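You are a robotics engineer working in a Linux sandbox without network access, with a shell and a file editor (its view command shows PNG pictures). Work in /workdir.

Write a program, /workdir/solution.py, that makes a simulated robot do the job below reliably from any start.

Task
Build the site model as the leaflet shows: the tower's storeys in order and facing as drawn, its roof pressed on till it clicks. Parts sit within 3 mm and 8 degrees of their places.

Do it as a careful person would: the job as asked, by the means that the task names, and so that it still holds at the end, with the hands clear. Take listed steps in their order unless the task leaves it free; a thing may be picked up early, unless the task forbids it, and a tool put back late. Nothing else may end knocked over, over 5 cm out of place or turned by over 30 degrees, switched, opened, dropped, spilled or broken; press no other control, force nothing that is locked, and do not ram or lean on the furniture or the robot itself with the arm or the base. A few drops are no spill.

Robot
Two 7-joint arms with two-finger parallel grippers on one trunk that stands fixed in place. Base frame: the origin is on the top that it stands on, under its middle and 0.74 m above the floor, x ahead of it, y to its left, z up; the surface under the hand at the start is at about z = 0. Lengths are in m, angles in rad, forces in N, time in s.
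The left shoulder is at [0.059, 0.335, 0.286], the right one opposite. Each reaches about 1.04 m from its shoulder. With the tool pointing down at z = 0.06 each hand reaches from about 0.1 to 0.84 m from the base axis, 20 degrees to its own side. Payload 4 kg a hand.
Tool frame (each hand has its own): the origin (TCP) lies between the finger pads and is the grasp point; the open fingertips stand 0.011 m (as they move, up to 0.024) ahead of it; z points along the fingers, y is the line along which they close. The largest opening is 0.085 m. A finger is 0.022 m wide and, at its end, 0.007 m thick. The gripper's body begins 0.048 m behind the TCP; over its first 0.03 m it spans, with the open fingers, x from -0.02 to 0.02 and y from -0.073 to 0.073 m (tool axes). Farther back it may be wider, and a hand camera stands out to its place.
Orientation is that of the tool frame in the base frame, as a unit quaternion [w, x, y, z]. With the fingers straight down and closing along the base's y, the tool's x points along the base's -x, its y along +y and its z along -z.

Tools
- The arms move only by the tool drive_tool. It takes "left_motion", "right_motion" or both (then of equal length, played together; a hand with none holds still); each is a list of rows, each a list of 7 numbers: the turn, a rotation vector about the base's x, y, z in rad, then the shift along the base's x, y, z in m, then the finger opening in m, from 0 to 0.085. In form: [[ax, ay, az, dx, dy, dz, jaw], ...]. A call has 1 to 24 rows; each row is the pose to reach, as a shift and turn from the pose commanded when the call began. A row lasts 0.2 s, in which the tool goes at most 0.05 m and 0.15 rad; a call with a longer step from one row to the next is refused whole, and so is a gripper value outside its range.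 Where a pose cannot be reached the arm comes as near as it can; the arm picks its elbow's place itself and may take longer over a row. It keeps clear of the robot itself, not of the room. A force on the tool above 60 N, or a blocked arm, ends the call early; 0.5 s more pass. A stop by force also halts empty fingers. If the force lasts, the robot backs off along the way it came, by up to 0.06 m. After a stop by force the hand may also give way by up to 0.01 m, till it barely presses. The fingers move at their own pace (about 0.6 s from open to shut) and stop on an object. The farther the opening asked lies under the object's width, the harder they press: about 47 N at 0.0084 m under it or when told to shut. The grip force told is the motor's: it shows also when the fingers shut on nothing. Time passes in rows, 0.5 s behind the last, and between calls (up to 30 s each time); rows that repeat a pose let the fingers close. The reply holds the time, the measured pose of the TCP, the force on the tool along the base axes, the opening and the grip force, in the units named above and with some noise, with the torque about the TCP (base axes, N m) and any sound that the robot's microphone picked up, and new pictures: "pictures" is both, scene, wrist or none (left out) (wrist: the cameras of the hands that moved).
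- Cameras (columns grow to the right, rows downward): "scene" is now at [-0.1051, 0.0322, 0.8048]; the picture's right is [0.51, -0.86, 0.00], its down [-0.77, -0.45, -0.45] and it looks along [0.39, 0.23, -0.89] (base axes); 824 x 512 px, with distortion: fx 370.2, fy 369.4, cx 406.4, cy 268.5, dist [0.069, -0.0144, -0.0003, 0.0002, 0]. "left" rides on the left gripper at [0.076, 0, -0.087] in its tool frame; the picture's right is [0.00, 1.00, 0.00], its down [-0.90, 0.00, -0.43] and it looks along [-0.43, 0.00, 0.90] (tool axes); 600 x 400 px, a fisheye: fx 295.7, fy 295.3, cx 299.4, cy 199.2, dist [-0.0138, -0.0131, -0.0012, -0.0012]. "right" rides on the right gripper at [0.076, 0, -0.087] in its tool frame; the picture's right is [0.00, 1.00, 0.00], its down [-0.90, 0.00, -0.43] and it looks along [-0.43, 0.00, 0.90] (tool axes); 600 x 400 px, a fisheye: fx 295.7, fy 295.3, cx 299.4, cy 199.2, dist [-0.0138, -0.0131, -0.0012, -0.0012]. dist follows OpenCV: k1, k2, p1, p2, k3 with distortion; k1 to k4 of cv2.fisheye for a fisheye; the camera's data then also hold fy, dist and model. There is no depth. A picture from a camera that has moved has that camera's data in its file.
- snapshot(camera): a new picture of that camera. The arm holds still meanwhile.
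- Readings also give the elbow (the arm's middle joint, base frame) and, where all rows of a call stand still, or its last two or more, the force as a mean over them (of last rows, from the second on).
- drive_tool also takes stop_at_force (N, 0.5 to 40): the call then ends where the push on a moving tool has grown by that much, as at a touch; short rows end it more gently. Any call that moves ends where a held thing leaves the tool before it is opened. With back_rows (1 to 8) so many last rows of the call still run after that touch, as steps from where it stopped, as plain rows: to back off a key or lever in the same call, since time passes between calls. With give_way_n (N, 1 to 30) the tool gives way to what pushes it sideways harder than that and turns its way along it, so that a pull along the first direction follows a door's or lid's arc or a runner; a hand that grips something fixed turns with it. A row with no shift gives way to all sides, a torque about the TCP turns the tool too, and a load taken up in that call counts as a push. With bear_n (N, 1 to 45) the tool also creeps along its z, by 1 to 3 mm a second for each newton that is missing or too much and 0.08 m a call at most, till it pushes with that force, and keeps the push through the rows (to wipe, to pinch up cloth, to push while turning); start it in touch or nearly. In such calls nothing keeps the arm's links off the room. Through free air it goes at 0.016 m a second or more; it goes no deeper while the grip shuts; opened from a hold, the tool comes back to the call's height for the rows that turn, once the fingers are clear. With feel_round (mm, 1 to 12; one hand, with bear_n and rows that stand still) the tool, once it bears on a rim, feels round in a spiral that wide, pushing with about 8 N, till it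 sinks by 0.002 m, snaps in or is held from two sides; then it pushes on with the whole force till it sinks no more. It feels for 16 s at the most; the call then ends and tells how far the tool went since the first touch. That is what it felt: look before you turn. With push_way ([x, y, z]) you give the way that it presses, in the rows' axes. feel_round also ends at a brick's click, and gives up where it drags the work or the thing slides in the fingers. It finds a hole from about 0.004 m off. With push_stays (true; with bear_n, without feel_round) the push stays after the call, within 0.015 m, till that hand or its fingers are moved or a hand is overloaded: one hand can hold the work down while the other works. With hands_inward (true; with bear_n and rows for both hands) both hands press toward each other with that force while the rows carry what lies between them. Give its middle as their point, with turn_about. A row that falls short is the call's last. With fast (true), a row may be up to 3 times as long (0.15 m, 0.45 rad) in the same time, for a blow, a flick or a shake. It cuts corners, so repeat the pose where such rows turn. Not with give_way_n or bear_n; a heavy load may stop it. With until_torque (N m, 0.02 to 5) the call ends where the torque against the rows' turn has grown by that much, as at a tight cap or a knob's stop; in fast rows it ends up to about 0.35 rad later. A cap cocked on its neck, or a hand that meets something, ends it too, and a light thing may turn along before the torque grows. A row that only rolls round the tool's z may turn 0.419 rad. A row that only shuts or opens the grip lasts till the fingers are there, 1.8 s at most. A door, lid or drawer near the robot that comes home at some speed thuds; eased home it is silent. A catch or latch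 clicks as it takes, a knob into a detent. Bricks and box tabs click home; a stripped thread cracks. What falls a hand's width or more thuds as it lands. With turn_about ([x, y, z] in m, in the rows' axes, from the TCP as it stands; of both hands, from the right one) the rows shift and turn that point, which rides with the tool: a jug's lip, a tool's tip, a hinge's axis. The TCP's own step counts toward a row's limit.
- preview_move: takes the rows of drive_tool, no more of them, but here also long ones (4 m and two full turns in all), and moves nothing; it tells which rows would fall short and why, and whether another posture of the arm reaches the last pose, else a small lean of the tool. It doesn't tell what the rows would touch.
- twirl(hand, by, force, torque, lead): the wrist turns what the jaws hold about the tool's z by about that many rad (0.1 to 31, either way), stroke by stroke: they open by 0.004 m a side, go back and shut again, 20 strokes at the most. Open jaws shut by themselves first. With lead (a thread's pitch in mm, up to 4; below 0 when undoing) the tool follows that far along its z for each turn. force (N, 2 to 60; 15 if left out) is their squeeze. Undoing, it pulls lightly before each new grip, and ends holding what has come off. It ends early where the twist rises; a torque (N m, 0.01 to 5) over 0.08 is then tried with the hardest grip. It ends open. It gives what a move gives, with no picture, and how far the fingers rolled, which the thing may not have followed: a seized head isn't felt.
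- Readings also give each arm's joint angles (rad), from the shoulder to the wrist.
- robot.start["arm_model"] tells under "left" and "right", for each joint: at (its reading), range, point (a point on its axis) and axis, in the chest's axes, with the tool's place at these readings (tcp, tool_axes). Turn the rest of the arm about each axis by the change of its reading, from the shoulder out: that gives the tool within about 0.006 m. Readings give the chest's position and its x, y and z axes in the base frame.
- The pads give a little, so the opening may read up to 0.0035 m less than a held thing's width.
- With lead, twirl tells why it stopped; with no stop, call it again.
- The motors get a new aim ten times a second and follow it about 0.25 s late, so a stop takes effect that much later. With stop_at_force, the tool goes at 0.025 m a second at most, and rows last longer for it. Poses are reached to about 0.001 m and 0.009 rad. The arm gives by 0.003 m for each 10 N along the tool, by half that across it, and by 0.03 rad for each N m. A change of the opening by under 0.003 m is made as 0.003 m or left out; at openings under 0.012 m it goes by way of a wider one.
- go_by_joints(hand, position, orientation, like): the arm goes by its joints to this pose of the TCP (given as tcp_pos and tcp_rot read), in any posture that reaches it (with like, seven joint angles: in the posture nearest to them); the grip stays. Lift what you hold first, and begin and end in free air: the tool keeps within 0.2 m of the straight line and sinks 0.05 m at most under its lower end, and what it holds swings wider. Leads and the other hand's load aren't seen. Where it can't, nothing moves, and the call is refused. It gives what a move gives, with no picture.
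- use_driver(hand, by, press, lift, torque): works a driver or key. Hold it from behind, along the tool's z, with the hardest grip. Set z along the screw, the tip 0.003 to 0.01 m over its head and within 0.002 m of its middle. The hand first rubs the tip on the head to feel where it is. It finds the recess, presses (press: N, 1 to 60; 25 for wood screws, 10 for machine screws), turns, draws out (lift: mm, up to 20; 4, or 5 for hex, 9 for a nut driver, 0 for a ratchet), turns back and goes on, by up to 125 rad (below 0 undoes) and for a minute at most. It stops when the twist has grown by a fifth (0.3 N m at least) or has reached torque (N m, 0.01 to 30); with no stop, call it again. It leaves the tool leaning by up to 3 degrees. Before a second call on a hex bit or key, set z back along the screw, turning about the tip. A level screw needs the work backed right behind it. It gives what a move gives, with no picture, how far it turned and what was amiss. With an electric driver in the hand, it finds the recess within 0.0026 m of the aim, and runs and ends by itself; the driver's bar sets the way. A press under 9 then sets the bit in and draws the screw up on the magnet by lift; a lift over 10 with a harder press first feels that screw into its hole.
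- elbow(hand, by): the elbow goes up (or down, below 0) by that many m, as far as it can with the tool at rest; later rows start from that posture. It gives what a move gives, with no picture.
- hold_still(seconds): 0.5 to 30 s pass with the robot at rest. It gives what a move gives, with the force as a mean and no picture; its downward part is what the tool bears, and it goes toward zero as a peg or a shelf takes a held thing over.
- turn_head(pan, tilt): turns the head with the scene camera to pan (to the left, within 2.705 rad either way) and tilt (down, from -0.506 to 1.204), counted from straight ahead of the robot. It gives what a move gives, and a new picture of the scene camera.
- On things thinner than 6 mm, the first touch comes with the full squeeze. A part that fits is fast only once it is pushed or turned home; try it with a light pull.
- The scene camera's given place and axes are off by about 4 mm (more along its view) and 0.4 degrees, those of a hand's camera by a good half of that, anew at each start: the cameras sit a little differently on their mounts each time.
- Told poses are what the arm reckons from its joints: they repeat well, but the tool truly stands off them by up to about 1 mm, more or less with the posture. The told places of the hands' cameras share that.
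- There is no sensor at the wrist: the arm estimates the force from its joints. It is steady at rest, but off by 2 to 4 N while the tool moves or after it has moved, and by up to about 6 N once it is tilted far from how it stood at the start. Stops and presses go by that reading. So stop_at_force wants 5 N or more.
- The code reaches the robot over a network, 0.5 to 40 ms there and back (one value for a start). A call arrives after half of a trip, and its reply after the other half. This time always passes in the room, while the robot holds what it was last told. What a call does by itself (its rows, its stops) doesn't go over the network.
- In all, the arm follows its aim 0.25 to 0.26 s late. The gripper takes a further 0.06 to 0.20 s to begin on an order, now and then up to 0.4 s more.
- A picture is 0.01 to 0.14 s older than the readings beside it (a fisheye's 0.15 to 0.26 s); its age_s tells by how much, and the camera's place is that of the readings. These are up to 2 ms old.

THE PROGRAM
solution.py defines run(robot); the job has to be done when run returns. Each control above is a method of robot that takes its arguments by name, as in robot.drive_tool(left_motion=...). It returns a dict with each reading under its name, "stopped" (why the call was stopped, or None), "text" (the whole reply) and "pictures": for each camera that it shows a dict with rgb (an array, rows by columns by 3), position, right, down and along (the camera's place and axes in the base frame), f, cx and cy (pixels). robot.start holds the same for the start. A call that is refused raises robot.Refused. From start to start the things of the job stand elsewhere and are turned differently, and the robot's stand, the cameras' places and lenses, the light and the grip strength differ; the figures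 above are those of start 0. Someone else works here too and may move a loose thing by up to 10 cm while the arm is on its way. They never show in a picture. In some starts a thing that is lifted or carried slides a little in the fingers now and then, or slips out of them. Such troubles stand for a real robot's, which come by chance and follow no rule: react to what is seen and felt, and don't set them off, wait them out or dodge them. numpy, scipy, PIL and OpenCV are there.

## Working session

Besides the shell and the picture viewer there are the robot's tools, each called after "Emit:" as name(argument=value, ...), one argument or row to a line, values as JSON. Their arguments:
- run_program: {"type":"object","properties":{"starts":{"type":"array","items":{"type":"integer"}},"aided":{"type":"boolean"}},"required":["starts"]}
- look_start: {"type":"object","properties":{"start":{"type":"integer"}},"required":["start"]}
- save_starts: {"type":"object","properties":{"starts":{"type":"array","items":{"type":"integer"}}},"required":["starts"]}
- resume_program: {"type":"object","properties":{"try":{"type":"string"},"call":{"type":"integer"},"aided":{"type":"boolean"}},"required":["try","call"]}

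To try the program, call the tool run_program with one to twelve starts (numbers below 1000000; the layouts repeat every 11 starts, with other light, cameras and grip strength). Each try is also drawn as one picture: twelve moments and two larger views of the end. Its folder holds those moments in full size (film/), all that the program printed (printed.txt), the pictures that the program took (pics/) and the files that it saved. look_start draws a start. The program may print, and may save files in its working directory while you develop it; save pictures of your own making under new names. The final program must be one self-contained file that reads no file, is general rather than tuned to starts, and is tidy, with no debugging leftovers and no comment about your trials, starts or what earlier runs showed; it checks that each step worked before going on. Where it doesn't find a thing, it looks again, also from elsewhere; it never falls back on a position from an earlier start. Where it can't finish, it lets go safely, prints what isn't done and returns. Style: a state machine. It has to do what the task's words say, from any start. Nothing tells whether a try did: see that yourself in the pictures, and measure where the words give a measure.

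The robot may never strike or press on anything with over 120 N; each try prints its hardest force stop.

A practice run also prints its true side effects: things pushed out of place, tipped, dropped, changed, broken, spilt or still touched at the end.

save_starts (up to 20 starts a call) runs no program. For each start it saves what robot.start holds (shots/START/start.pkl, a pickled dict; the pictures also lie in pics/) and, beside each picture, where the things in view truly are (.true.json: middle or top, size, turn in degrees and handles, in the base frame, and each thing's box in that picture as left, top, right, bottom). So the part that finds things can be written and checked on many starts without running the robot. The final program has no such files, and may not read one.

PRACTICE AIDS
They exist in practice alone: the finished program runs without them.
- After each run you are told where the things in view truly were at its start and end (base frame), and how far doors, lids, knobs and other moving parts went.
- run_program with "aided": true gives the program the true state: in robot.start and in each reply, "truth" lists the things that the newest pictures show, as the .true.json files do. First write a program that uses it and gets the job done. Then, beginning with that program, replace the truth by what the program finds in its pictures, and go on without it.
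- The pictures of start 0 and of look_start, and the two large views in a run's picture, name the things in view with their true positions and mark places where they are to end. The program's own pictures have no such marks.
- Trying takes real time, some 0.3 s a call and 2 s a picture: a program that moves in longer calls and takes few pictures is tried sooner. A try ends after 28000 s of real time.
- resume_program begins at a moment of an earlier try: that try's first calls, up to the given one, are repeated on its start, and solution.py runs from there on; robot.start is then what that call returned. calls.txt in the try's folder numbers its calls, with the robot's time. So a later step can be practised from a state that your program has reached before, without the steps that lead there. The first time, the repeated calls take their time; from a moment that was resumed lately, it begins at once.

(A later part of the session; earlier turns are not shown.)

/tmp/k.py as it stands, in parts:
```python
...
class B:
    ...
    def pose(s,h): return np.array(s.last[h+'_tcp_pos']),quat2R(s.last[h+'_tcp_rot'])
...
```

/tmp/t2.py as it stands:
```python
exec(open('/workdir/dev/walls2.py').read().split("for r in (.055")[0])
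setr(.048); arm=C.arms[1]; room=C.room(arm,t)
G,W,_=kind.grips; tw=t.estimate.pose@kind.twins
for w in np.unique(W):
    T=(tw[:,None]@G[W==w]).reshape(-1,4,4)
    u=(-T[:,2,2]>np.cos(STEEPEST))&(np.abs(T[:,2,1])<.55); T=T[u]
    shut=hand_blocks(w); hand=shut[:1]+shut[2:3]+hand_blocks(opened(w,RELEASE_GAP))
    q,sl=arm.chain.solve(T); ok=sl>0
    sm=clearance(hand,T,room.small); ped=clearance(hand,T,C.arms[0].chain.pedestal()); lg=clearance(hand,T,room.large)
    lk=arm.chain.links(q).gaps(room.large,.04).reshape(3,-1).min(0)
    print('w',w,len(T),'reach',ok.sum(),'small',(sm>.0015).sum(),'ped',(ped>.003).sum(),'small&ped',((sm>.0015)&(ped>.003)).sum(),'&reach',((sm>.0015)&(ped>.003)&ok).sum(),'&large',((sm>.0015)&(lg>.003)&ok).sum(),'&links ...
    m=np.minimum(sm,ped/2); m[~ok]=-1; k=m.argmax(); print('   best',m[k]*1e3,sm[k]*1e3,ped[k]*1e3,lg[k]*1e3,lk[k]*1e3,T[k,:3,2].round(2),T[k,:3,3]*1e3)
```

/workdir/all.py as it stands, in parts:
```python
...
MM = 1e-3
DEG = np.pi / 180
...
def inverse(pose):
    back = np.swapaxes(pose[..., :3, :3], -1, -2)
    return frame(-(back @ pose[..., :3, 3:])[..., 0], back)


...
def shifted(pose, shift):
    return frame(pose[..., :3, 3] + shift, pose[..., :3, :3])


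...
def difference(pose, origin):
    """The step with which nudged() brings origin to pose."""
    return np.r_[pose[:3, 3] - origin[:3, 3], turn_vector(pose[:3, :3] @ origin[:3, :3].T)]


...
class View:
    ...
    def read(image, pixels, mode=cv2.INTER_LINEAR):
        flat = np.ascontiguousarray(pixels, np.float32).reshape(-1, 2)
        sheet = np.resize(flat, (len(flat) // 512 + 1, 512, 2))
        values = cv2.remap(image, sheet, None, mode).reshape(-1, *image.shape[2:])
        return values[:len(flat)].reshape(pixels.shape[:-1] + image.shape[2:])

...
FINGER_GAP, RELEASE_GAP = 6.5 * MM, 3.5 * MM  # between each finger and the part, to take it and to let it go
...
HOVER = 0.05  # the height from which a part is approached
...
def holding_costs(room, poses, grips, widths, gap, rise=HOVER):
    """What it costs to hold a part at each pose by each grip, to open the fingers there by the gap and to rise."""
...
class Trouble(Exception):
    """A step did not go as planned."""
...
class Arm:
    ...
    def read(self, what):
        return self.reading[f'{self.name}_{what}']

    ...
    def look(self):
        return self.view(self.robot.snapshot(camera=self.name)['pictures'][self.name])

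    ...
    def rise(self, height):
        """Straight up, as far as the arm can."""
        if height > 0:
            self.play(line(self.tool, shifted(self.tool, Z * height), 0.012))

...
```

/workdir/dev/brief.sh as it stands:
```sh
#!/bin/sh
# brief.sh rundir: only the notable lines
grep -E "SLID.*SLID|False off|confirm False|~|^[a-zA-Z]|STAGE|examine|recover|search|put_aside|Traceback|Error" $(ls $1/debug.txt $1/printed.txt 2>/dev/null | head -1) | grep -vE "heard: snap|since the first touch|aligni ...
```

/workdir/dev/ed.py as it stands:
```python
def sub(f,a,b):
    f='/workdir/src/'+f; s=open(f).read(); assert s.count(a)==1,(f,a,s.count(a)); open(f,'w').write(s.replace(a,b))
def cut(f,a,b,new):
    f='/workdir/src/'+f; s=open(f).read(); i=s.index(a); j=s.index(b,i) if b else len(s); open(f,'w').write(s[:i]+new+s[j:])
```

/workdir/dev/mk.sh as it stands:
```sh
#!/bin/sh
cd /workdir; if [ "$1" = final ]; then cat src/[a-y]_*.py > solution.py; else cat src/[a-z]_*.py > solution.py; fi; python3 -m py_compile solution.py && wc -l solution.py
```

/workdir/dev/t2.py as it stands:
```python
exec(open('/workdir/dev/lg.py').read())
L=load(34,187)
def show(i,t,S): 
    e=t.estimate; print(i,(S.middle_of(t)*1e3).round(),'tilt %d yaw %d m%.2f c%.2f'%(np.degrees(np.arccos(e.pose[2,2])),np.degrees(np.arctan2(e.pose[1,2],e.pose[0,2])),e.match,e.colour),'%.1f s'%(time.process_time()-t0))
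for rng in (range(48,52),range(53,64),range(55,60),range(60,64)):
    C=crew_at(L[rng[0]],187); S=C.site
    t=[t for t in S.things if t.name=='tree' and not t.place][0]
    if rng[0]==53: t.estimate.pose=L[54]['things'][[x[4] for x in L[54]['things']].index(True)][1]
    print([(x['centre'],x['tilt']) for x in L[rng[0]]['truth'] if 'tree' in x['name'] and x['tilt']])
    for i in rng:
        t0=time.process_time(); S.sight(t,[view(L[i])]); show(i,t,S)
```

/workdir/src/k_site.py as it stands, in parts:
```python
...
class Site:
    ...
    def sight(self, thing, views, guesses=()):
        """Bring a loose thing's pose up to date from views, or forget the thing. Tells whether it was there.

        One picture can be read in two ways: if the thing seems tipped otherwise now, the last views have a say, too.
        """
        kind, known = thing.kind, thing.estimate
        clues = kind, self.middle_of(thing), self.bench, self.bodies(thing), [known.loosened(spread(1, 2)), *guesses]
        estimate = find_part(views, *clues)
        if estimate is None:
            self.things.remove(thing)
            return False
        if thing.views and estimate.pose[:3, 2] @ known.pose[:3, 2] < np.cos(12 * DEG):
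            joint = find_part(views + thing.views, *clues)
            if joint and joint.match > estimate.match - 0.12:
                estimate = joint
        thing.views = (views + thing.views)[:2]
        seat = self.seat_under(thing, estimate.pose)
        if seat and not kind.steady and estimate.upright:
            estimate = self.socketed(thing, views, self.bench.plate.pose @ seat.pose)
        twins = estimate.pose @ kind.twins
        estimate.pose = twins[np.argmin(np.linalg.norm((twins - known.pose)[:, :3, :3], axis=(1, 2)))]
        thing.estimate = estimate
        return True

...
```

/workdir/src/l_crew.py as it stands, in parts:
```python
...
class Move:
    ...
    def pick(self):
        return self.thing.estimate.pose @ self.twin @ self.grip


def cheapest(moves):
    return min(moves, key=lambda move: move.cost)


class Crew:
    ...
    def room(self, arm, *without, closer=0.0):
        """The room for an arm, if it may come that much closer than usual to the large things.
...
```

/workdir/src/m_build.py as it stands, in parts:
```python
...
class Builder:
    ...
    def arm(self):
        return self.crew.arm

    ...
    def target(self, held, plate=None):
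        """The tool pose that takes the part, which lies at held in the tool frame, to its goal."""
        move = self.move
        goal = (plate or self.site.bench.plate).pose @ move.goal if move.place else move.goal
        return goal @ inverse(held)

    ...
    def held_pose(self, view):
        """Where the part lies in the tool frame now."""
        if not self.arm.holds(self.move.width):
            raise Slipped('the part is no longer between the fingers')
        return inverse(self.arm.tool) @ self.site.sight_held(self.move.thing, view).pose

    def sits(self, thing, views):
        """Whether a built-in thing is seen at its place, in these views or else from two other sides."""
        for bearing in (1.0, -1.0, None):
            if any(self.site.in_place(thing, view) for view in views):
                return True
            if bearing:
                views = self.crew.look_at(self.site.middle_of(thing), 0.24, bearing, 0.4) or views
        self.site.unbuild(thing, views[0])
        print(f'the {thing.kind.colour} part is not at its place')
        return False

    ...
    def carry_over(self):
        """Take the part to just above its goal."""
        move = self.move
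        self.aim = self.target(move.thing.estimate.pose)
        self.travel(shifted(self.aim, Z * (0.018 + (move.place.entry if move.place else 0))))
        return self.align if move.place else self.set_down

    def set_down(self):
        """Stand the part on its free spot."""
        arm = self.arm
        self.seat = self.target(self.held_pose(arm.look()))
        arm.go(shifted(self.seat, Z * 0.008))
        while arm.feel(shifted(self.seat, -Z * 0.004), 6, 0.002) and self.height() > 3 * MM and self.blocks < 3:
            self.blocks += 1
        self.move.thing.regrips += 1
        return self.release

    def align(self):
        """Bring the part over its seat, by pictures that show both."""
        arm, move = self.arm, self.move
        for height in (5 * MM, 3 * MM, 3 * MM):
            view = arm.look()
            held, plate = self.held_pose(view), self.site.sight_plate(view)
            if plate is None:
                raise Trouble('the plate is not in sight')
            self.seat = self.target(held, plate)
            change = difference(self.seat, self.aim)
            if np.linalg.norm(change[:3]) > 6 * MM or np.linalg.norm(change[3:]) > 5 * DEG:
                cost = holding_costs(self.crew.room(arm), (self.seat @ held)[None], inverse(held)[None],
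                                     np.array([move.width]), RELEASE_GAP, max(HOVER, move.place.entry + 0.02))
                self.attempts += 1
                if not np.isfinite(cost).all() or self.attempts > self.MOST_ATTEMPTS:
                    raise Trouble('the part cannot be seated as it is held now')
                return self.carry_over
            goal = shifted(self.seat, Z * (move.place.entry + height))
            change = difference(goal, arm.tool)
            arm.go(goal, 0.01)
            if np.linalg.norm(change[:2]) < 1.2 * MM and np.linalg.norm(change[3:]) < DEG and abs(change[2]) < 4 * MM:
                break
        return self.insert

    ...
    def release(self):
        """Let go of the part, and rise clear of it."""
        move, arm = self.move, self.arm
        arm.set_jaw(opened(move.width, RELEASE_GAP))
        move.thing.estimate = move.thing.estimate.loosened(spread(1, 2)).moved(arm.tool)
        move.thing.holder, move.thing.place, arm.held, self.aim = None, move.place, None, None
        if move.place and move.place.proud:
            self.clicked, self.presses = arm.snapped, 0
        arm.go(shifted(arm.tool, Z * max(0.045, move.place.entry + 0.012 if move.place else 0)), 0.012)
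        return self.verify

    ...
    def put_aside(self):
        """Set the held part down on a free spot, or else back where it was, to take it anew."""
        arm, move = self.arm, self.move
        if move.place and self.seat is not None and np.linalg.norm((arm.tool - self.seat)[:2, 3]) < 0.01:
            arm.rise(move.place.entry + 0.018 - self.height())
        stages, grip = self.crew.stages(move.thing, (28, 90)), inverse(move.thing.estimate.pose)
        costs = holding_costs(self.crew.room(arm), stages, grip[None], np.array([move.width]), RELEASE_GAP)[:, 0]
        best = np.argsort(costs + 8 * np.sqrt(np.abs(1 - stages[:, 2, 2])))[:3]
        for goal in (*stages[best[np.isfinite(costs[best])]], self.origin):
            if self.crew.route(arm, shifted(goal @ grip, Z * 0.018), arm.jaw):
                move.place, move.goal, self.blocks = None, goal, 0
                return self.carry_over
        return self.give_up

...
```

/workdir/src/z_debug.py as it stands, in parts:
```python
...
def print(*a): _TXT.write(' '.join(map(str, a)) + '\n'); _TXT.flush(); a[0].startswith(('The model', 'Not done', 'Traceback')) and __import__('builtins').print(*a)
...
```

```bash
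cd /workdir && python3 - <<'E'
exec(open('dev/ed.py').read())
sub('k_site.py','''        One picture can be read in two ways: if the thing seems tipped otherwise now, the last views have a say, too.
''','''        One picture tells a tilt poorly: if the thing seems toppled or tipped anew, the last views have a say, too.
''')
sub('k_site.py','''        if thing.views and estimate.pose[:3, 2] @ known.pose[:3, 2] < np.cos(12 * DEG):
''','''        if thing.views and not (estimate.upright and estimate.pose[:3, 2] @ known.pose[:3, 2] > np.cos(12 * DEG)):
''')
E
python3 dev/t2.py | head -24; sh dev/mk.sh; awk '$2>352 && $2<406' runs/034_start187/calls.txt | tr '\n' ';'
```

```text
[([0.119, 0.373, 0.012], 90)]
48 [119. 373.  11.] tilt 78 yaw 45 m0.69 c0.52 0.4 s
49 [118. 373.  11.] tilt 82 yaw 44 m0.71 c0.52 1.1 s
50 [118. 372.  11.] tilt 88 yaw 44 m0.72 c0.50 1.4 s
51 [118. 372.  11.] tilt 88 yaw 44 m0.72 c0.50 0.5 s
[([0.325, 0.075, 0.025], 130)]
53 [325.  76.  18.] tilt 74 yaw -129 m0.83 c0.82 0.1 s
54 [325.  75.  26.] tilt 130 yaw -134 m0.79 c0.80 1.4 s
55 [325.  76.  26.] tilt 130 yaw -134 m0.72 c0.82 0.5 s
56 [325.  76.  26.] tilt 130 yaw -134 m0.79 c0.84 0.4 s
57 [325.  76.  26.] tilt 132 yaw -135 m0.80 c0.85 0.4 s
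58 [324.  76.  26.] tilt 131 yaw -134 m0.81 c0.84 0.5 s
59 [324.  76.  26.] tilt 131 yaw -134 m0.83 c0.82 0.5 s
60 [325.  76.  25.] tilt 130 yaw -134 m0.80 c0.86 0.5 s
61 [325.  76.  25.] tilt 130 yaw -133 m0.80 c0.83 0.5 s
62 [325.  76.  25.] tilt 131 yaw -134 m0.78 c0.84 0.4 s
63 [324.  76.  26.] tilt 131 yaw -134 m0.79 c0.84 0.5 s
[([0.325, 0.075, 0.025], 130)]
55 [325.  76.  24.] tilt 118 yaw -136 m0.61 c0.80 0.6 s
56 [325.  76.  25.] tilt 119 yaw -135 m0.67 c0.82 0.3 s
57 [325.  76.  25.] tilt 123 yaw -134 m0.77 c0.84 0.3 s
58 [325.  76.  26.] tilt 129 yaw -134 m0.86 c0.85 0.5 s
59 [325.  76.  26.] tilt 130 yaw -134 m0.85 c0.82 0.5 s
[([0.325, 0.075, 0.025], 130)]
2339 solution.py
189 352.4 s drive_tool;190 352.4 s snapshot;191 361.8 s drive_tool;192 365.0 s drive_tool;193 368.3 s drive_tool;194 370.4 s drive_tool;195 370.4 s snapshot;196 375.1 s drive_tool;197 375.1 s snapshot;198 379.1 s drive_tool;199 379.1 s snapshot;200 380.6 s drive_tool;201 382.9 s drive_tool;202 382.9 s snapshot;203 384.7 s drive_tool;204 386.2 s drive_tool;205 390.6 s drive_tool;206 394.6 s drive_tool;207 394.6 s snapshot;208 396.9 s drive_tool;209 398.6 s drive_tool;210 399.9 s drive_tool;211 401.6 s drive_tool;212 401.6 s snapshot;
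```

Emit:
resume_program(
  try="runs/034_start187",
  call=212,
  aided=true,
)

```text
start 187: the program ran to its end; ended at 1024 s after 351 calls; force stops 0; side effects: none; picture: runs/035_start187/film.png
truly, at the start (base frame, m): orange storey block middle [0.454, 0.495, 0.018], turned -25.0 degrees; white storey block middle [0.038, 0.484, 0.011], turned 36.0 degrees; teal storey block middle [0.14, 0.466, 0.011], turned -33.0 degrees; white storey block middle [0.292, 0.484, 0.019], turned 8.0 degrees; blue storey block middle [0.358, 0.645, 0.017], turned -61.0 degrees; market hall middle [0.419, 0.177, 0.027], turned 14.0 degrees; planetarium dome middle [0.181, -0.014, 0.026], turned -174.0 degrees; foot bridge middle [0.414, 0.329, 0.017], turned -85.0 degrees; model tree middle [0.218, 0.095, 0.032], turned -82.0 degrees; model tree middle [0.111, 0.169, 0.024], turned 159.0 degrees; model tree middle [0.158, 0.088, 0.024], turned 121.0 degrees; tower roof middle [0.229, 0.621, 0.025], turned 172.0 degrees; site model leaflet middle [0.602, 0.044, 0.133], turned -88.0 degrees; control board leaflet middle [0.622, 0.525, 0.133], turned -90.0 degrees; site plate middle [0.286, 0.3, 0.077], turned -90.0 degrees; model kit board middle [0.323, 0.3, 0.009], turned -90.0 degrees
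truly, at the end (base frame, m): orange storey block middle [0.308, 0.358, 0.04], turned 90.0 degrees; white storey block middle [0.308, 0.347, 0.106], turned -90.0 degrees; teal storey block middle [0.308, 0.369, 0.084], turned 90.0 degrees; white storey block middle [0.308, 0.347, 0.062], turned -90.0 degrees; blue storey block middle [0.308, 0.369, 0.128], turned 90.0 degrees; market hall middle [0.332, 0.234, 0.048], turned 90.0 degrees; planetarium dome middle [0.244, 0.216, 0.05], turned -119.0 degrees; foot bridge middle [0.241, 0.296, 0.048], turned -90.0 degrees; model tree middle [0.23, 0.4, 0.053], turned 45.0 degrees; model tree middle [0.23, 0.358, 0.053], turned -111.0 degrees; model tree middle [0.28, 0.26, 0.053], turned -93.0 degrees; tower roof middle [0.308, 0.357, 0.157], turned 90.0 degrees
The model is built.
```

```bash
cd /workdir && sh dev/brief.sh runs/035_start187; for s in 188 189 190 191 192 195 197; do echo "== $s"; sh dev/brief.sh runs/034_start$s 150 | grep -vE "^carry_over: forced|recover"; done
```

```text
resumed ['stopped', 'text', 'time', 'left_tcp_pos', 'left_tcp_rot', 'left_contact_force', 'left_torque', 'left_opening', 'left_grip_force', 'left_joint angles', 'left_elbow', 'right_tcp_pos'
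    SLID inhand [-0.38 -0.44  3.05  0.31  2.7  -0.11] m0.91 SLID
retrace right [ 1.33  1.14  0.27  0.6  -0.46  1.26 -2.17]
carry_over: the right arm did not get through (it fell short)
[555.8] recover (cpu 0.0) lacking []
[555.8] put_aside (cpu 0.1) 
    SLID inhand [ 1.46  0.61 -3.72 -0.08  4.32  0.03] m0.91 SLID
retrace right [ 1.47  0.92  0.39  1.23 -0.78  0.64 -2.33]
carry_over: the right arm did not get through (it fell short)
[593.4] recover (cpu 0.0) lacking []
[593.4] put_aside (cpu 0.1) 
[694.4] examine (cpu 0.5) green [325.  76.  26.] up -0.66 m0.87
[711.3] choose (cpu 7.4) >>> green left cost 11.4 w24 tilt -97 STAGE [0.33 0.1  0.02] at [325.  76.  26.] up -0.66
      ~ stopped in row 4 (left hand): the held thing left the tool; the commanded pose is now the measured one
The model is built.
== 188
      ~ stopped in row 5 (left hand): the held thing left the tool; the commanded pose is now the measured one
grip: the part slipped out of the fingers
      ~ heard: thud / stopped in row 12 (right hand): the held thing left the tool; the commanded pose is now the measured one
carry_over: the part slipped out of the fingers
[258.0] examine (cpu 0.5) green [251. 145.  18.] up 0.25 m0.81
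FORCED SLIP of green at [363. 126.  96.]
[296.7] examine (cpu 0.5) green [335. 116.  20.] up 0.01 m0.87
[313.0] choose (cpu 7.3) >>> green right cost 7.5 w24 tilt 59 STAGE [0.34 0.07 0.01] at [335. 116.  20.] up 0.01
    #64 confirm False [ 0.25  0.41 -0.52 -0.74 -0.03 -0.11] m0.05 c-1.13
grip: the part is not between the fingers
      ~ heard: thud / stopped in row 6 (left hand): the held thing left the tool; the commanded pose is now the measured one
carry_over: the part slipped out of the fingers
[526.6] examine (cpu 0.6) white [248. 498.  19.] up -1.00 m0.92
[538.7] choose (cpu 1.8) >>> white left cost 13.8 w42 tilt -142 STAGE [0.34 0.08 0.04] at [248. 498.  19.] up -1.00
FORCED SLIP of white at [343.  80. 194.]
    #106 in place green: False off [-0.14 -0.11 -0.01  5.62 -7.05 -0.  ] m0.93 s13
    #107 in place green: False off [-0.13  0.09  0.24  6.42 -7.4   0.55] m0.90 s18
    #108 in place green: False off [-0.11 -0.1   0.09  6.34 -6.77  0.  ] m0.96 s19
the green part is not at its place
FORCED SLIP of green at [229. 402.  80.]
[719.3] examine (cpu 0.4) green [ 88. 420.  12.] up -0.01 m0.86
[731.1] choose (cpu 2.0) >>> green left cost 14.1 w24 tilt 135 STAGE [0.35 0.09 0.02] at [ 88. 420.  12.] up -0.01
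    #123 in place green: False off [-0.03 -0.01 -0.02 10.07 -0.72  0.07] m0.88 s13
    #124 in place green: False off [-0.04 -0.15 -0.21  9.03 -0.74 -0.  ] m0.64 s12
    #125 in place green: False off [ 0.02  0.03 -0.04 10.06 -0.72  0.07] m0.77 s15
the green part is not at its place
[812.6] choose (cpu 5.8) >>> green right cost 6.6 w24 tilt 0 STAGE [0.34 0.07 0.01] at [227. 355.  52.] up 0.98
The model is built.
== 189
[101.1] choose (cpu 0.8) >>> pink right cost 12.5 w18 tilt 0 STAGE [ 0.28 -0.06  0.01] at [ 387. -392.   17.] up 1.00
FORCED SLIP of pink at [ 396. -306.   94.]
[120.6] choose (cpu 0.7) >>> pink right cost 13.9 w18 tilt 0 STAGE [ 0.28 -0.06  0.01] at [ 386. -389.   17.] up 1.00
FORCED SLIP of green at [ 240. -506.  203.]
[318.1] examine (cpu 0.5) green [ 200. -514.   21.] up 0.00 m0.85
[330.0] choose (cpu 3.7) >>> green right cost 12.2 w6 tilt 104 STAGE [ 0.29 -0.07  0.02] at [ 200. -514.   21.] up 0.00
FORCED SLIP of white at [ 257. -304.  175.]
carry_over: the left arm has no clear way
[514.6] put_aside (cpu 1.5) 
FORCED SLIP of teal at [ 260. -121.  137.]
[579.7] examine (cpu 1.9) white [ 380. -478.   30.] up 0.00 m0.74
[592.6] choose (cpu 3.8) >>> white left cost 8.7 w58 tilt -52 STAGE [ 0.26 -0.12  0.02] at [ 380. -478.   30.] up 0.00
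FORCED SLIP of blue at [ 358. -126.  149.]
The model is built.
== 190
FORCED SLIP of purple at [ 181. -641.  135.]
[132.1] choose (cpu 1.1) >>> pink right cost 8.8 w18 tilt 0 STAGE [ 0.31 -0.01  0.01] at [ 349. -498.   17.] up 1.00
FORCED SLIP of pink at [ 241. -197.   99.]
[202.1] examine (cpu 0.7) pink [ 281. -138.   18.] up -0.00 m0.92
[209.8] choose (cpu 4.9) >>> white left cost 33.5 w58 tilt 0 STAGE [ 0.31 -0.01  0.01] at [ 248. -121.   19.] up 1.00
[262.0] examine (cpu 0.8) pink [ 236. -126.   18.] up 0.01 m0.90
[276.9] choose (cpu 4.2) >>> pink left cost 19.8 w70 tilt -52 STAGE [ 0.36 -0.1   0.01] at [ 236. -126.   18.] up 0.01
FORCED SLIP of white at [282. -58. 125.]
FORCED SLIP of white at [ 483. -321.  126.]
The model is built.
== 191
FORCED SLIP of green at [ 269. -281.  139.]
[243.7] search (cpu 2.2) lacking []
[263.9] examine (cpu 0.5) green [ 406. -654.   12.] up 0.00 m0.81
[283.5] choose (cpu 4.6) >>> green right cost 15.3 w6 tilt -97 STAGE [0.3  0.11 0.02] at [ 406. -654.   12.] up 0.00
grip: the fingers did not close on the part
[301.1] choose (cpu 4.8) >>> green right cost 18.5 w6 tilt -97 STAGE [0.3  0.11 0.02] at [ 405. -655.   12.] up -0.02
grip: the fingers did not close on the part
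[319.0] choose (cpu 5.0) >>> green right cost 20.4 w6 tilt -97 STAGE [0.3  0.11 0.02] at [ 406. -656.   11.] up -0.08
grip: the fingers did not close on the part
[337.3] choose (cpu 5.0) >>> green right cost 23.4 w6 tilt -97 STAGE [0.3  0.11 0.02] at [ 406. -656.   11.] up -0.11
grip: the fingers did not close on the part
[355.1] choose (cpu 5.1) >>> green right cost 13.5 w6 tilt 97 STAGE [0.3  0.11 0.02] at [ 406. -656.   12.] up -0.15
grip: the fingers did not close on the part
[383.4] choose (cpu 4.8) >>> green right cost 18.8 w6 tilt -75 STAGE [0.3  0.11 0.02] at [ 406. -655.   13.] up -0.06
FORCED SLIP of orange at [421. -49. 175.]
      ~ stopped in row 4 (left hand): the held thing left the tool; the commanded pose is now the measured one
The model is built.
== 192
FORCED SLIP of white at [250. 419. 178.]
    SLID inhand [ 2.51  0.94  4.84 -0.1   0.57 -0.01] m0.92 SLID
The model is built.
== 195
[ 44.7] choose (cpu 2.0) >>> yellow right cost 6.1 w58 tilt -7 STAGE [ 0.22  0.07 -0.  ] at [ 479. -372.   18.] up 1.00
[ 59.5] choose (cpu 1.7) >>> yellow right cost 6.1 w58 tilt -22 STAGE [ 0.22  0.07 -0.  ] at [ 479. -370.   20.] up 0.97
[ 63.0] choose (cpu 1.9) >>> yellow right cost 5.5 w58 tilt -15 STAGE [ 0.22  0.07 -0.  ] at [ 476. -370.   21.] up 0.98
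    #11 confirm False [ 1.45  0.31 -0.36 -0.15 -2.45 -0.2 ] m0.33 c0.51
grip: the part is not between the fingers
[ 75.5] choose (cpu 1.5) >>> yellow right cost 9.9 w58 tilt -15 STAGE [ 0.22  0.07 -0.  ] at [ 477. -371.   21.] up 0.99
    SLID inhand [ 4.02 -0.73  3.12  0.75 10.8  -0.32] m0.92 SLID
[151.6] choose (cpu 1.1) >>> pink right cost 8.9 w18 tilt 0 STAGE [ 0.22  0.07 -0.  ] at [ 414. -459.   17.] up 1.00
FORCED SLIP of green at [ 269. -331.  104.]
[393.1] examine (cpu 1.6) green [ 300. -264.   39.] up -0.11 m0.63
[413.6] choose (cpu 4.2) >>> green right cost 10.9 w24 tilt -60 STAGE [ 0.24  0.06 -0.  ] at [ 300. -264.   39.] up -0.11
    SLID inhand [ -5.66   0.56 -12.41   0.06 -26.46   0.21] m0.84 SLID
      ~ the right forearm leant on something, up to 6 N
set_down: the right arm did not get through (it fell short)
[449.0] put_aside (cpu 0.2) 
      ~ the right forearm leant on something, up to 45 N / hardest press of base, trunk or arm so far: 39 N
retrace right [ 0.89  0.81  0.1   1.61 -0.5   1.33  1.7 ]
      ~ hardest press of base, trunk or arm so far: 39 N
retraced [ 0.43  1.37 -0.25  1.21 -0.65  1.68  2.62]
carry_over: the right arm did not get through (it fell short)
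[458.5] put_aside (cpu 0.2) 
      ~ hardest press of base, trunk or arm so far: 39 N
[472.3] choose (cpu 5.4) >>> green right cost 6.5 w24 tilt -52 STAGE [ 0.24  0.06 -0.  ] at [238.  59.  12.] up 0.01
      ~ hardest press of base, trunk or arm so far: 39 N
the blue part is not where it was
      ~ hardest press of base, trunk or arm so far: 39 N
The model is built.
== 197
FORCED SLIP of yellow at [ 281. -415.   72.]
[131.9] choose (cpu 0.7) >>> pink right cost 14.4 w18 tilt -15 STAGE [ 0.25 -0.14  0.01] at [ 406. -544.   16.] up 0.98
FORCED SLIP of pink at [ 220. -175.  157.]
The model is built.
```

```bash
cd /workdir && awk '/413.6\] choose/{f=1} f' runs/034_start195/debug.txt | head -24 | cut -c1-260; echo; grep -B8 -A6 "^retrace right" runs/035_start187/debug.txt | cut -c1-220; ls runs/034_start195/film runs/035_start187/film; awk '$2>425 && $2<475' runs/034_start195/calls.txt | tr '\n' ';'; echo;  awk '$2>535 && $2<600' runs/035_start187/calls.txt | tr '\n' ';'
```

```text
[413.6] choose (cpu 4.2) >>> green right cost 10.9 w24 tilt -60 STAGE [ 0.24  0.06 -0.  ] at [ 300. -264.   39.] up -0.11
    elbow [0.7 0.3 0.4] -> [0.7 0.3 0.4] tool [ 0.3  0.   0.   0.2  0.1 -0. ] F [1.3, 1.8, 0.1] 
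[413.6] reach (cpu 0.5) m0.72 c0.75 q [-0.3  0.5  0.3  2.4 -0.9  0.9 -0.2]
    #58 confirm True [-0.27 -0.2   0.62 -0.03 -0.06 -0.2 ] m0.42 c0.56
[428.1] grip (cpu 0.2) opening 23.2 force 23
    elbow [-0.   0.8 -0.5] -> [ 0.2  0.8 -0.1] tool [-0.1 -0.2  0.1 -0.1  0.1 -0. ] F [-3.7, 0.4, 1.0] 
[434.5] carry_over (cpu 0.4)  q [ 0.4  1.2 -0.4  1.4 -0.5  1.3  2.5]
    SLID inhand [ -5.66   0.56 -12.41   0.06 -26.46   0.21] m0.84 SLID
      ~ the right forearm leant on something, up to 6 N
set_down: the right arm did not get through (it fell short)
[449.0] recover (cpu 0.0) lacking []
[449.0] put_aside (cpu 0.2) 
    elbow [ 0.3  1.4 -0.4] -> [ 0.5  1.4 -0.2] tool [ 0.1  0.  -0.1  0.   0.   0. ] F [-11.9, 0.9, 29.0] 
      ~ the right forearm leant on something, up to 45 N / hardest press of base, trunk or arm so far: 39 N
retrace right [ 0.89  0.81  0.1   1.61 -0.5   1.33  1.7 ]
      ~ hardest press of base, trunk or arm so far: 39 N
      ~ hardest press of base, trunk or arm so far: 39 N
retraced [ 0.43  1.37 -0.25  1.21 -0.65  1.68  2.62]
carry_over: the right arm did not get through (it fell short)
[458.5] recover (cpu 0.0) lacking []
[458.5] put_aside (cpu 0.2) 
      ~ hardest press of base, trunk or arm so far: 39 N
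      ~ hardest press of base, trunk or arm so far: 39 N
[458.5] carry_over (cpu 0.2)  q [ 1.5  0.7  0.5  1.8 -0.5  0.8  0.6]

[515.5] grip (cpu 0.2) opening 18.1 force 36
[521.8] carry_over (cpu 0.0)  q [ 1.3  1.  -0.   0.9  0.   1.2  0.2]
    feel 6: True [ 0.35  0.58  1.21 -0.01  0.11  0.19] F [0.7, -2.3, 1.3]
    #25 in place pink: True off [ 0.07  0.    1.01 -0.27 -0.02  0.32] m0.82 s64
[530.3] choose (cpu 7.9) >>> green right cost 1.7 w24 tilt 15 direct at [282. 261.  53.] up 1.00
[530.3] reach (cpu 0.6) m0.87 c0.00 q [ 1.1  1.1  0.1  0.6 -0.3  1.6 -0.9]
    #27 confirm True [ 0.07  0.15  0.2  -0.06  0.31 -0.02] m0.78 c0.52
[541.9] grip (cpu 0.2) opening 23.5 force 25
retrace right [ 1.33  1.14  0.27  0.6  -0.46  1.26 -2.17]
carry_over: the right arm did not get through (it fell short)
[555.8] recover (cpu 0.0) lacking []
[555.8] put_aside (cpu 0.1) 
[555.8] carry_over (cpu 0.1)  q [ 0.8  0.6  0.1  2.  -0.3  0.8 -0.5]
    SLID inhand [ 1.46  0.61 -3.72 -0.08  4.32  0.03] m0.91 SLID
    feel 6: True [ 0.1  -0.41  0.52  0.07 -0.07  0.2 ] F [0.9, -2.4, -0.9]
[561.5] set_down (cpu 0.6) 
[567.7] choose (cpu 7.4) >>> green right cost 1.6 w24 tilt 29 direct at [259. -60.  24.] up 1.00
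[567.7] reach (cpu 0.2) m0.91 c0.65 q [ 0.7  0.7  0.1  1.8 -0.4  1.1 -0.4]
    #31 confirm True [ 0.08  0.05 -0.17 -0.04  0.47 -1.74] m0.79 c0.59
[576.6] grip (cpu 0.2) opening 23.5 force 25
retrace right [ 1.47  0.92  0.39  1.23 -0.78  0.64 -2.33]
carry_over: the right arm did not get through (it fell short)
[593.4] recover (cpu 0.0) lacking []
[593.4] put_aside (cpu 0.1) 
[593.4] carry_over (cpu 0.1)  q [ 0.8  0.8 -0.1  1.7 -0.   1.2 -0.1]
    feel 6: True [0.09 0.06 0.71 0.3  0.16 0.22] F [0.7, -2.3, -1.1]
[598.3] set_down (cpu 0.1) 
runs/034_start195/film:
00_0s.png
01_27s.png
02_72s.png
03_100s.png
04_129s.png
05_183s.png
06_230s.png
07_324s.png
08_411s.png
09_509s.png
10_709s.png
11_749s.png

runs/035_start187/film:
00_0s.png
01_41s.png
02_73s.png
03_126s.png
04_189s.png
05_237s.png
06_352s.png
07_425s.png
08_582s.png
09_815s.png
10_907s.png
11_1024s.png
222 428.1 s drive_tool;223 428.1 s snapshot;224 429.4 s drive_tool;225 431.7 s drive_tool;226 431.7 s snapshot;227 433.0 s drive_tool;228 434.5 s drive_tool;229 438.4 s drive_tool;230 441.8 s drive_tool;231 443.2 s elbow;232 446.6 s drive_tool;233 446.6 s snapshot;234 449.0 s drive_tool;235 450.4 s elbow;236 454.0 s drive_tool;237 456.4 s drive_tool;238 458.5 s drive_tool;239 462.3 s drive_tool;240 465.8 s drive_tool;241 465.9 s snapshot;242 467.5 s drive_tool;243 469.4 s drive_tool;244 470.6 s drive_tool;245 472.3 s drive_tool;246 472.3 s snapshot;
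301 541.9 s drive_tool;302 541.9 s snapshot;303 543.3 s drive_tool;304 545.6 s drive_tool;305 545.6 s snapshot;306 547.6 s drive_tool;307 549.1 s drive_tool;308 552.5 s drive_tool;309 555.8 s drive_tool;310 558.7 s drive_tool;311 561.5 s drive_tool;312 561.5 s snapshot;313 563.0 s drive_tool;314 564.9 s drive_tool;315 566.0 s drive_tool;316 567.7 s drive_tool;317 567.7 s snapshot;318 576.6 s drive_tool;319 576.6 s snapshot;320 577.7 s drive_tool;321 580.0 s drive_tool;322 580.0 s snapshot;323 581.9 s drive_tool;324 583.4 s drive_tool;325 587.0 s drive_tool;326 590.3 s drive_tool;327 593.4 s drive_tool;328 596.0 s drive_tool;329 598.3 s drive_tool;330 598.3 s snapshot;331 599.3 s drive_tool;
```

```bash
cd /workdir && python3 - <<'E'
exec(open('dev/ed.py').read())
cut('m_build.py','''            change = difference(self.seat, self.aim)
            if np.linalg.norm(change[:3]) > 6 * MM''','''            goal = shifted(self.seat, Z * (move.place.entry + height))''','''            if self.veered(held):
                return self.carry_over
''')
sub('m_build.py','''    def sits(self, thing, views):''','''    def veered(self, held):
        """Whether the hand has to come at the seat in another way than planned, for which there must be room."""
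        move, change = self.move, difference(self.seat, self.aim)
        if np.linalg.norm(change[:3]) < 6 * MM and np.linalg.norm(change[3:]) < 5 * DEG:
            return False
        cost = holding_costs(self.crew.room(self.arm), (self.seat @ held)[None], inverse(held)[None],
                             np.array([move.width]), RELEASE_GAP, max(HOVER, move.entry + 0.02))
        self.attempts += 1
        if not np.isfinite(cost).all() or self.attempts > self.MOST_ATTEMPTS:
            raise Trouble('the part cannot be put down as it is held now')
        return True

    def sits(self, thing, views):''')
sub('m_build.py','''        self.seat = self.target(self.held_pose(arm.look()))
''','''        held = self.held_pose(arm.look())
        self.seat = self.target(held)
        if self.veered(held):
            return self.carry_over
''')
sub('m_build.py','Z * (0.018 + (move.place.entry if move.place else 0))','Z * (0.018 + move.entry)')
sub('m_build.py','max(0.045, move.place.entry + 0.012 if move.place else 0)','max(0.045, move.entry + 0.012)')
sub('m_build.py','Z * (move.place.entry + height)','Z * (move.entry + height)')
sub('m_build.py','arm.rise(move.place.entry + 0.018','arm.rise(move.entry + 0.018')
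sub('l_crew.py','''        return self.thing.estimate.pose @ self.twin @ self.grip
''','''        return self.thing.estimate.pose @ self.twin @ self.grip

    @property
    def entry(self):
        return self.place.entry if self.place else 0.0
''')
E
cat > solution.py <<'E'
def run(robot):
    print('\n'.join(l for l in robot.start['text'].split('\n') if not l.startswith('truth'))[:1800])
    print(list(robot.start))
E
```

```text
(no output)
```

Emit:
resume_program(
  try="runs/035_start187",
  call=308,
  aided=true,
)

```text
start 187: the program ran to its end; ended at 553 s after 0 calls; force stops 0; side effects: sm tree2 is still touched; picture: runs/036_start187/film.png
truly, at the start (base frame, m): orange storey block middle [0.454, 0.495, 0.018], turned -25.0 degrees; white storey block middle [0.038, 0.484, 0.011], turned 36.0 degrees; teal storey block middle [0.14, 0.466, 0.011], turned -33.0 degrees; white storey block middle [0.292, 0.484, 0.019], turned 8.0 degrees; blue storey block middle [0.358, 0.645, 0.017], turned -61.0 degrees; market hall middle [0.419, 0.177, 0.027], turned 14.0 degrees; planetarium dome middle [0.181, -0.014, 0.026], turned -174.0 degrees; foot bridge middle [0.414, 0.329, 0.017], turned -85.0 degrees; model tree middle [0.218, 0.095, 0.032], turned -82.0 degrees; model tree middle [0.111, 0.169, 0.024], turned 159.0 degrees; model tree middle [0.158, 0.088, 0.024], turned 121.0 degrees; tower roof middle [0.229, 0.621, 0.025], turned 172.0 degrees; site model leaflet middle [0.602, 0.044, 0.133], turned -88.0 degrees; control board leaflet middle [0.622, 0.525, 0.133], turned -90.0 degrees; site plate middle [0.286, 0.3, 0.077], turned -90.0 degrees; model kit board middle [0.323, 0.3, 0.009], turned -90.0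 degrees
truly, at the end (base frame, m): orange storey block middle [0.455, 0.495, 0.018], turned -25.0 degrees; white storey block middle [0.038, 0.484, 0.011], turned 36.0 degrees; teal storey block middle [0.14, 0.466, 0.011], turned -33.0 degrees; white storey block middle [0.292, 0.484, 0.019], turned 8.0 degrees; blue storey block middle [0.358, 0.645, 0.017], turned -61.0 degrees; market hall middle [0.332, 0.234, 0.048], turned 90.0 degrees; planetarium dome middle [0.244, 0.216, 0.05], turned -119.0 degrees; foot bridge middle [0.241, 0.296, 0.048], turned -90.0 degrees; model tree middle [0.325, 0.075, 0.025], turned -85.0 degrees; model tree middle [0.233, 0.402, 0.093], turned 111.0 degrees; model tree middle [0.229, 0.406, 0.052], turned -47.0 degrees; tower roof middle [0.229, 0.621, 0.025], turned 172.0 degrees; site plate middle [0.286, 0.3, 0.077], turned -90.0 degrees; model kit board middle [0.323, 0.3, 0.009], turned -90.0 degrees; control board leaflet middle [0.622, 0.525, 0.133], turned -90.0 degrees
time: 552.5
left_tcp_pos: [0.2514, 0.5601, 0.4495]
left_tcp_rot: [0.0, 0.904, 0.428, 0.001]
left_contact_force: [1.1, 0.1, 0.6]
left_torque: [0.03, 0.28, -0.1]
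left_opening: 0.0651
left_grip_force: 0.0
left_joint angles: [-0.037, -0.065, 0.784, 1.449, 0.047, 1.737, -0.056]
left_elbow: [0.037, 0.3362, 0.7061]
right_tcp_pos: [0.2343, 0.3995, 0.1132]
right_tcp_rot: [-0.07, 0.86, -0.494, -0.11]
right_contact_force: [1.6, -3.5, 10.9]
right_torque: [0.3, 0.0, 0.07]
right_opening: 0.0235
right_grip_force: 23.6
right_joint angles: [1.328, 1.14, 0.272, 0.6, -0.459, 1.262, -2.169]
right_elbow: [0.1571, 0.0399, 0.46]
right joints allow a turn about the tool's z of: [0.873, -5.585]
chest position: [0.0001, -0.0001, 0.2858]
chest axes: [[1.0, 0.0, 0.0001], [0.0, 1.0, 0.0001], [-0.0001, -0.0001, 1.0]]
['stopped', 'text', 'time', 'left_tcp_pos', 'left_tcp_rot', 'left_contact_force', 'left_torque', 'left_opening', 'left_grip_force', 'left_joint angles', 'left_elbow', 'right_tcp_pos', 'right_tcp_rot', 'right_contact_force', 'right_torque', 'right_opening', 'right_grip_force', 'right_joint angles', 'right_elbow', "right joints allow a turn about the tool's z of", 'chest position', 'chest axes', 'truth', 'pictures', 'arm_model']
```

```bash
cd /workdir && sh dev/mk.sh && python3 dev/lint.py && grep -n "^_SLIPS\|^_BLIND" solution.py; rm -f runs/00*/log.pkl runs/01*/log.pkl
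```

```text
2352 solution.py
never read: ['_']
no docstring: ['bridge_shape', 'plate_shape', 'storey', 'passable']
2324:_SLIPS = 0.2
2325:_BLIND = False
```

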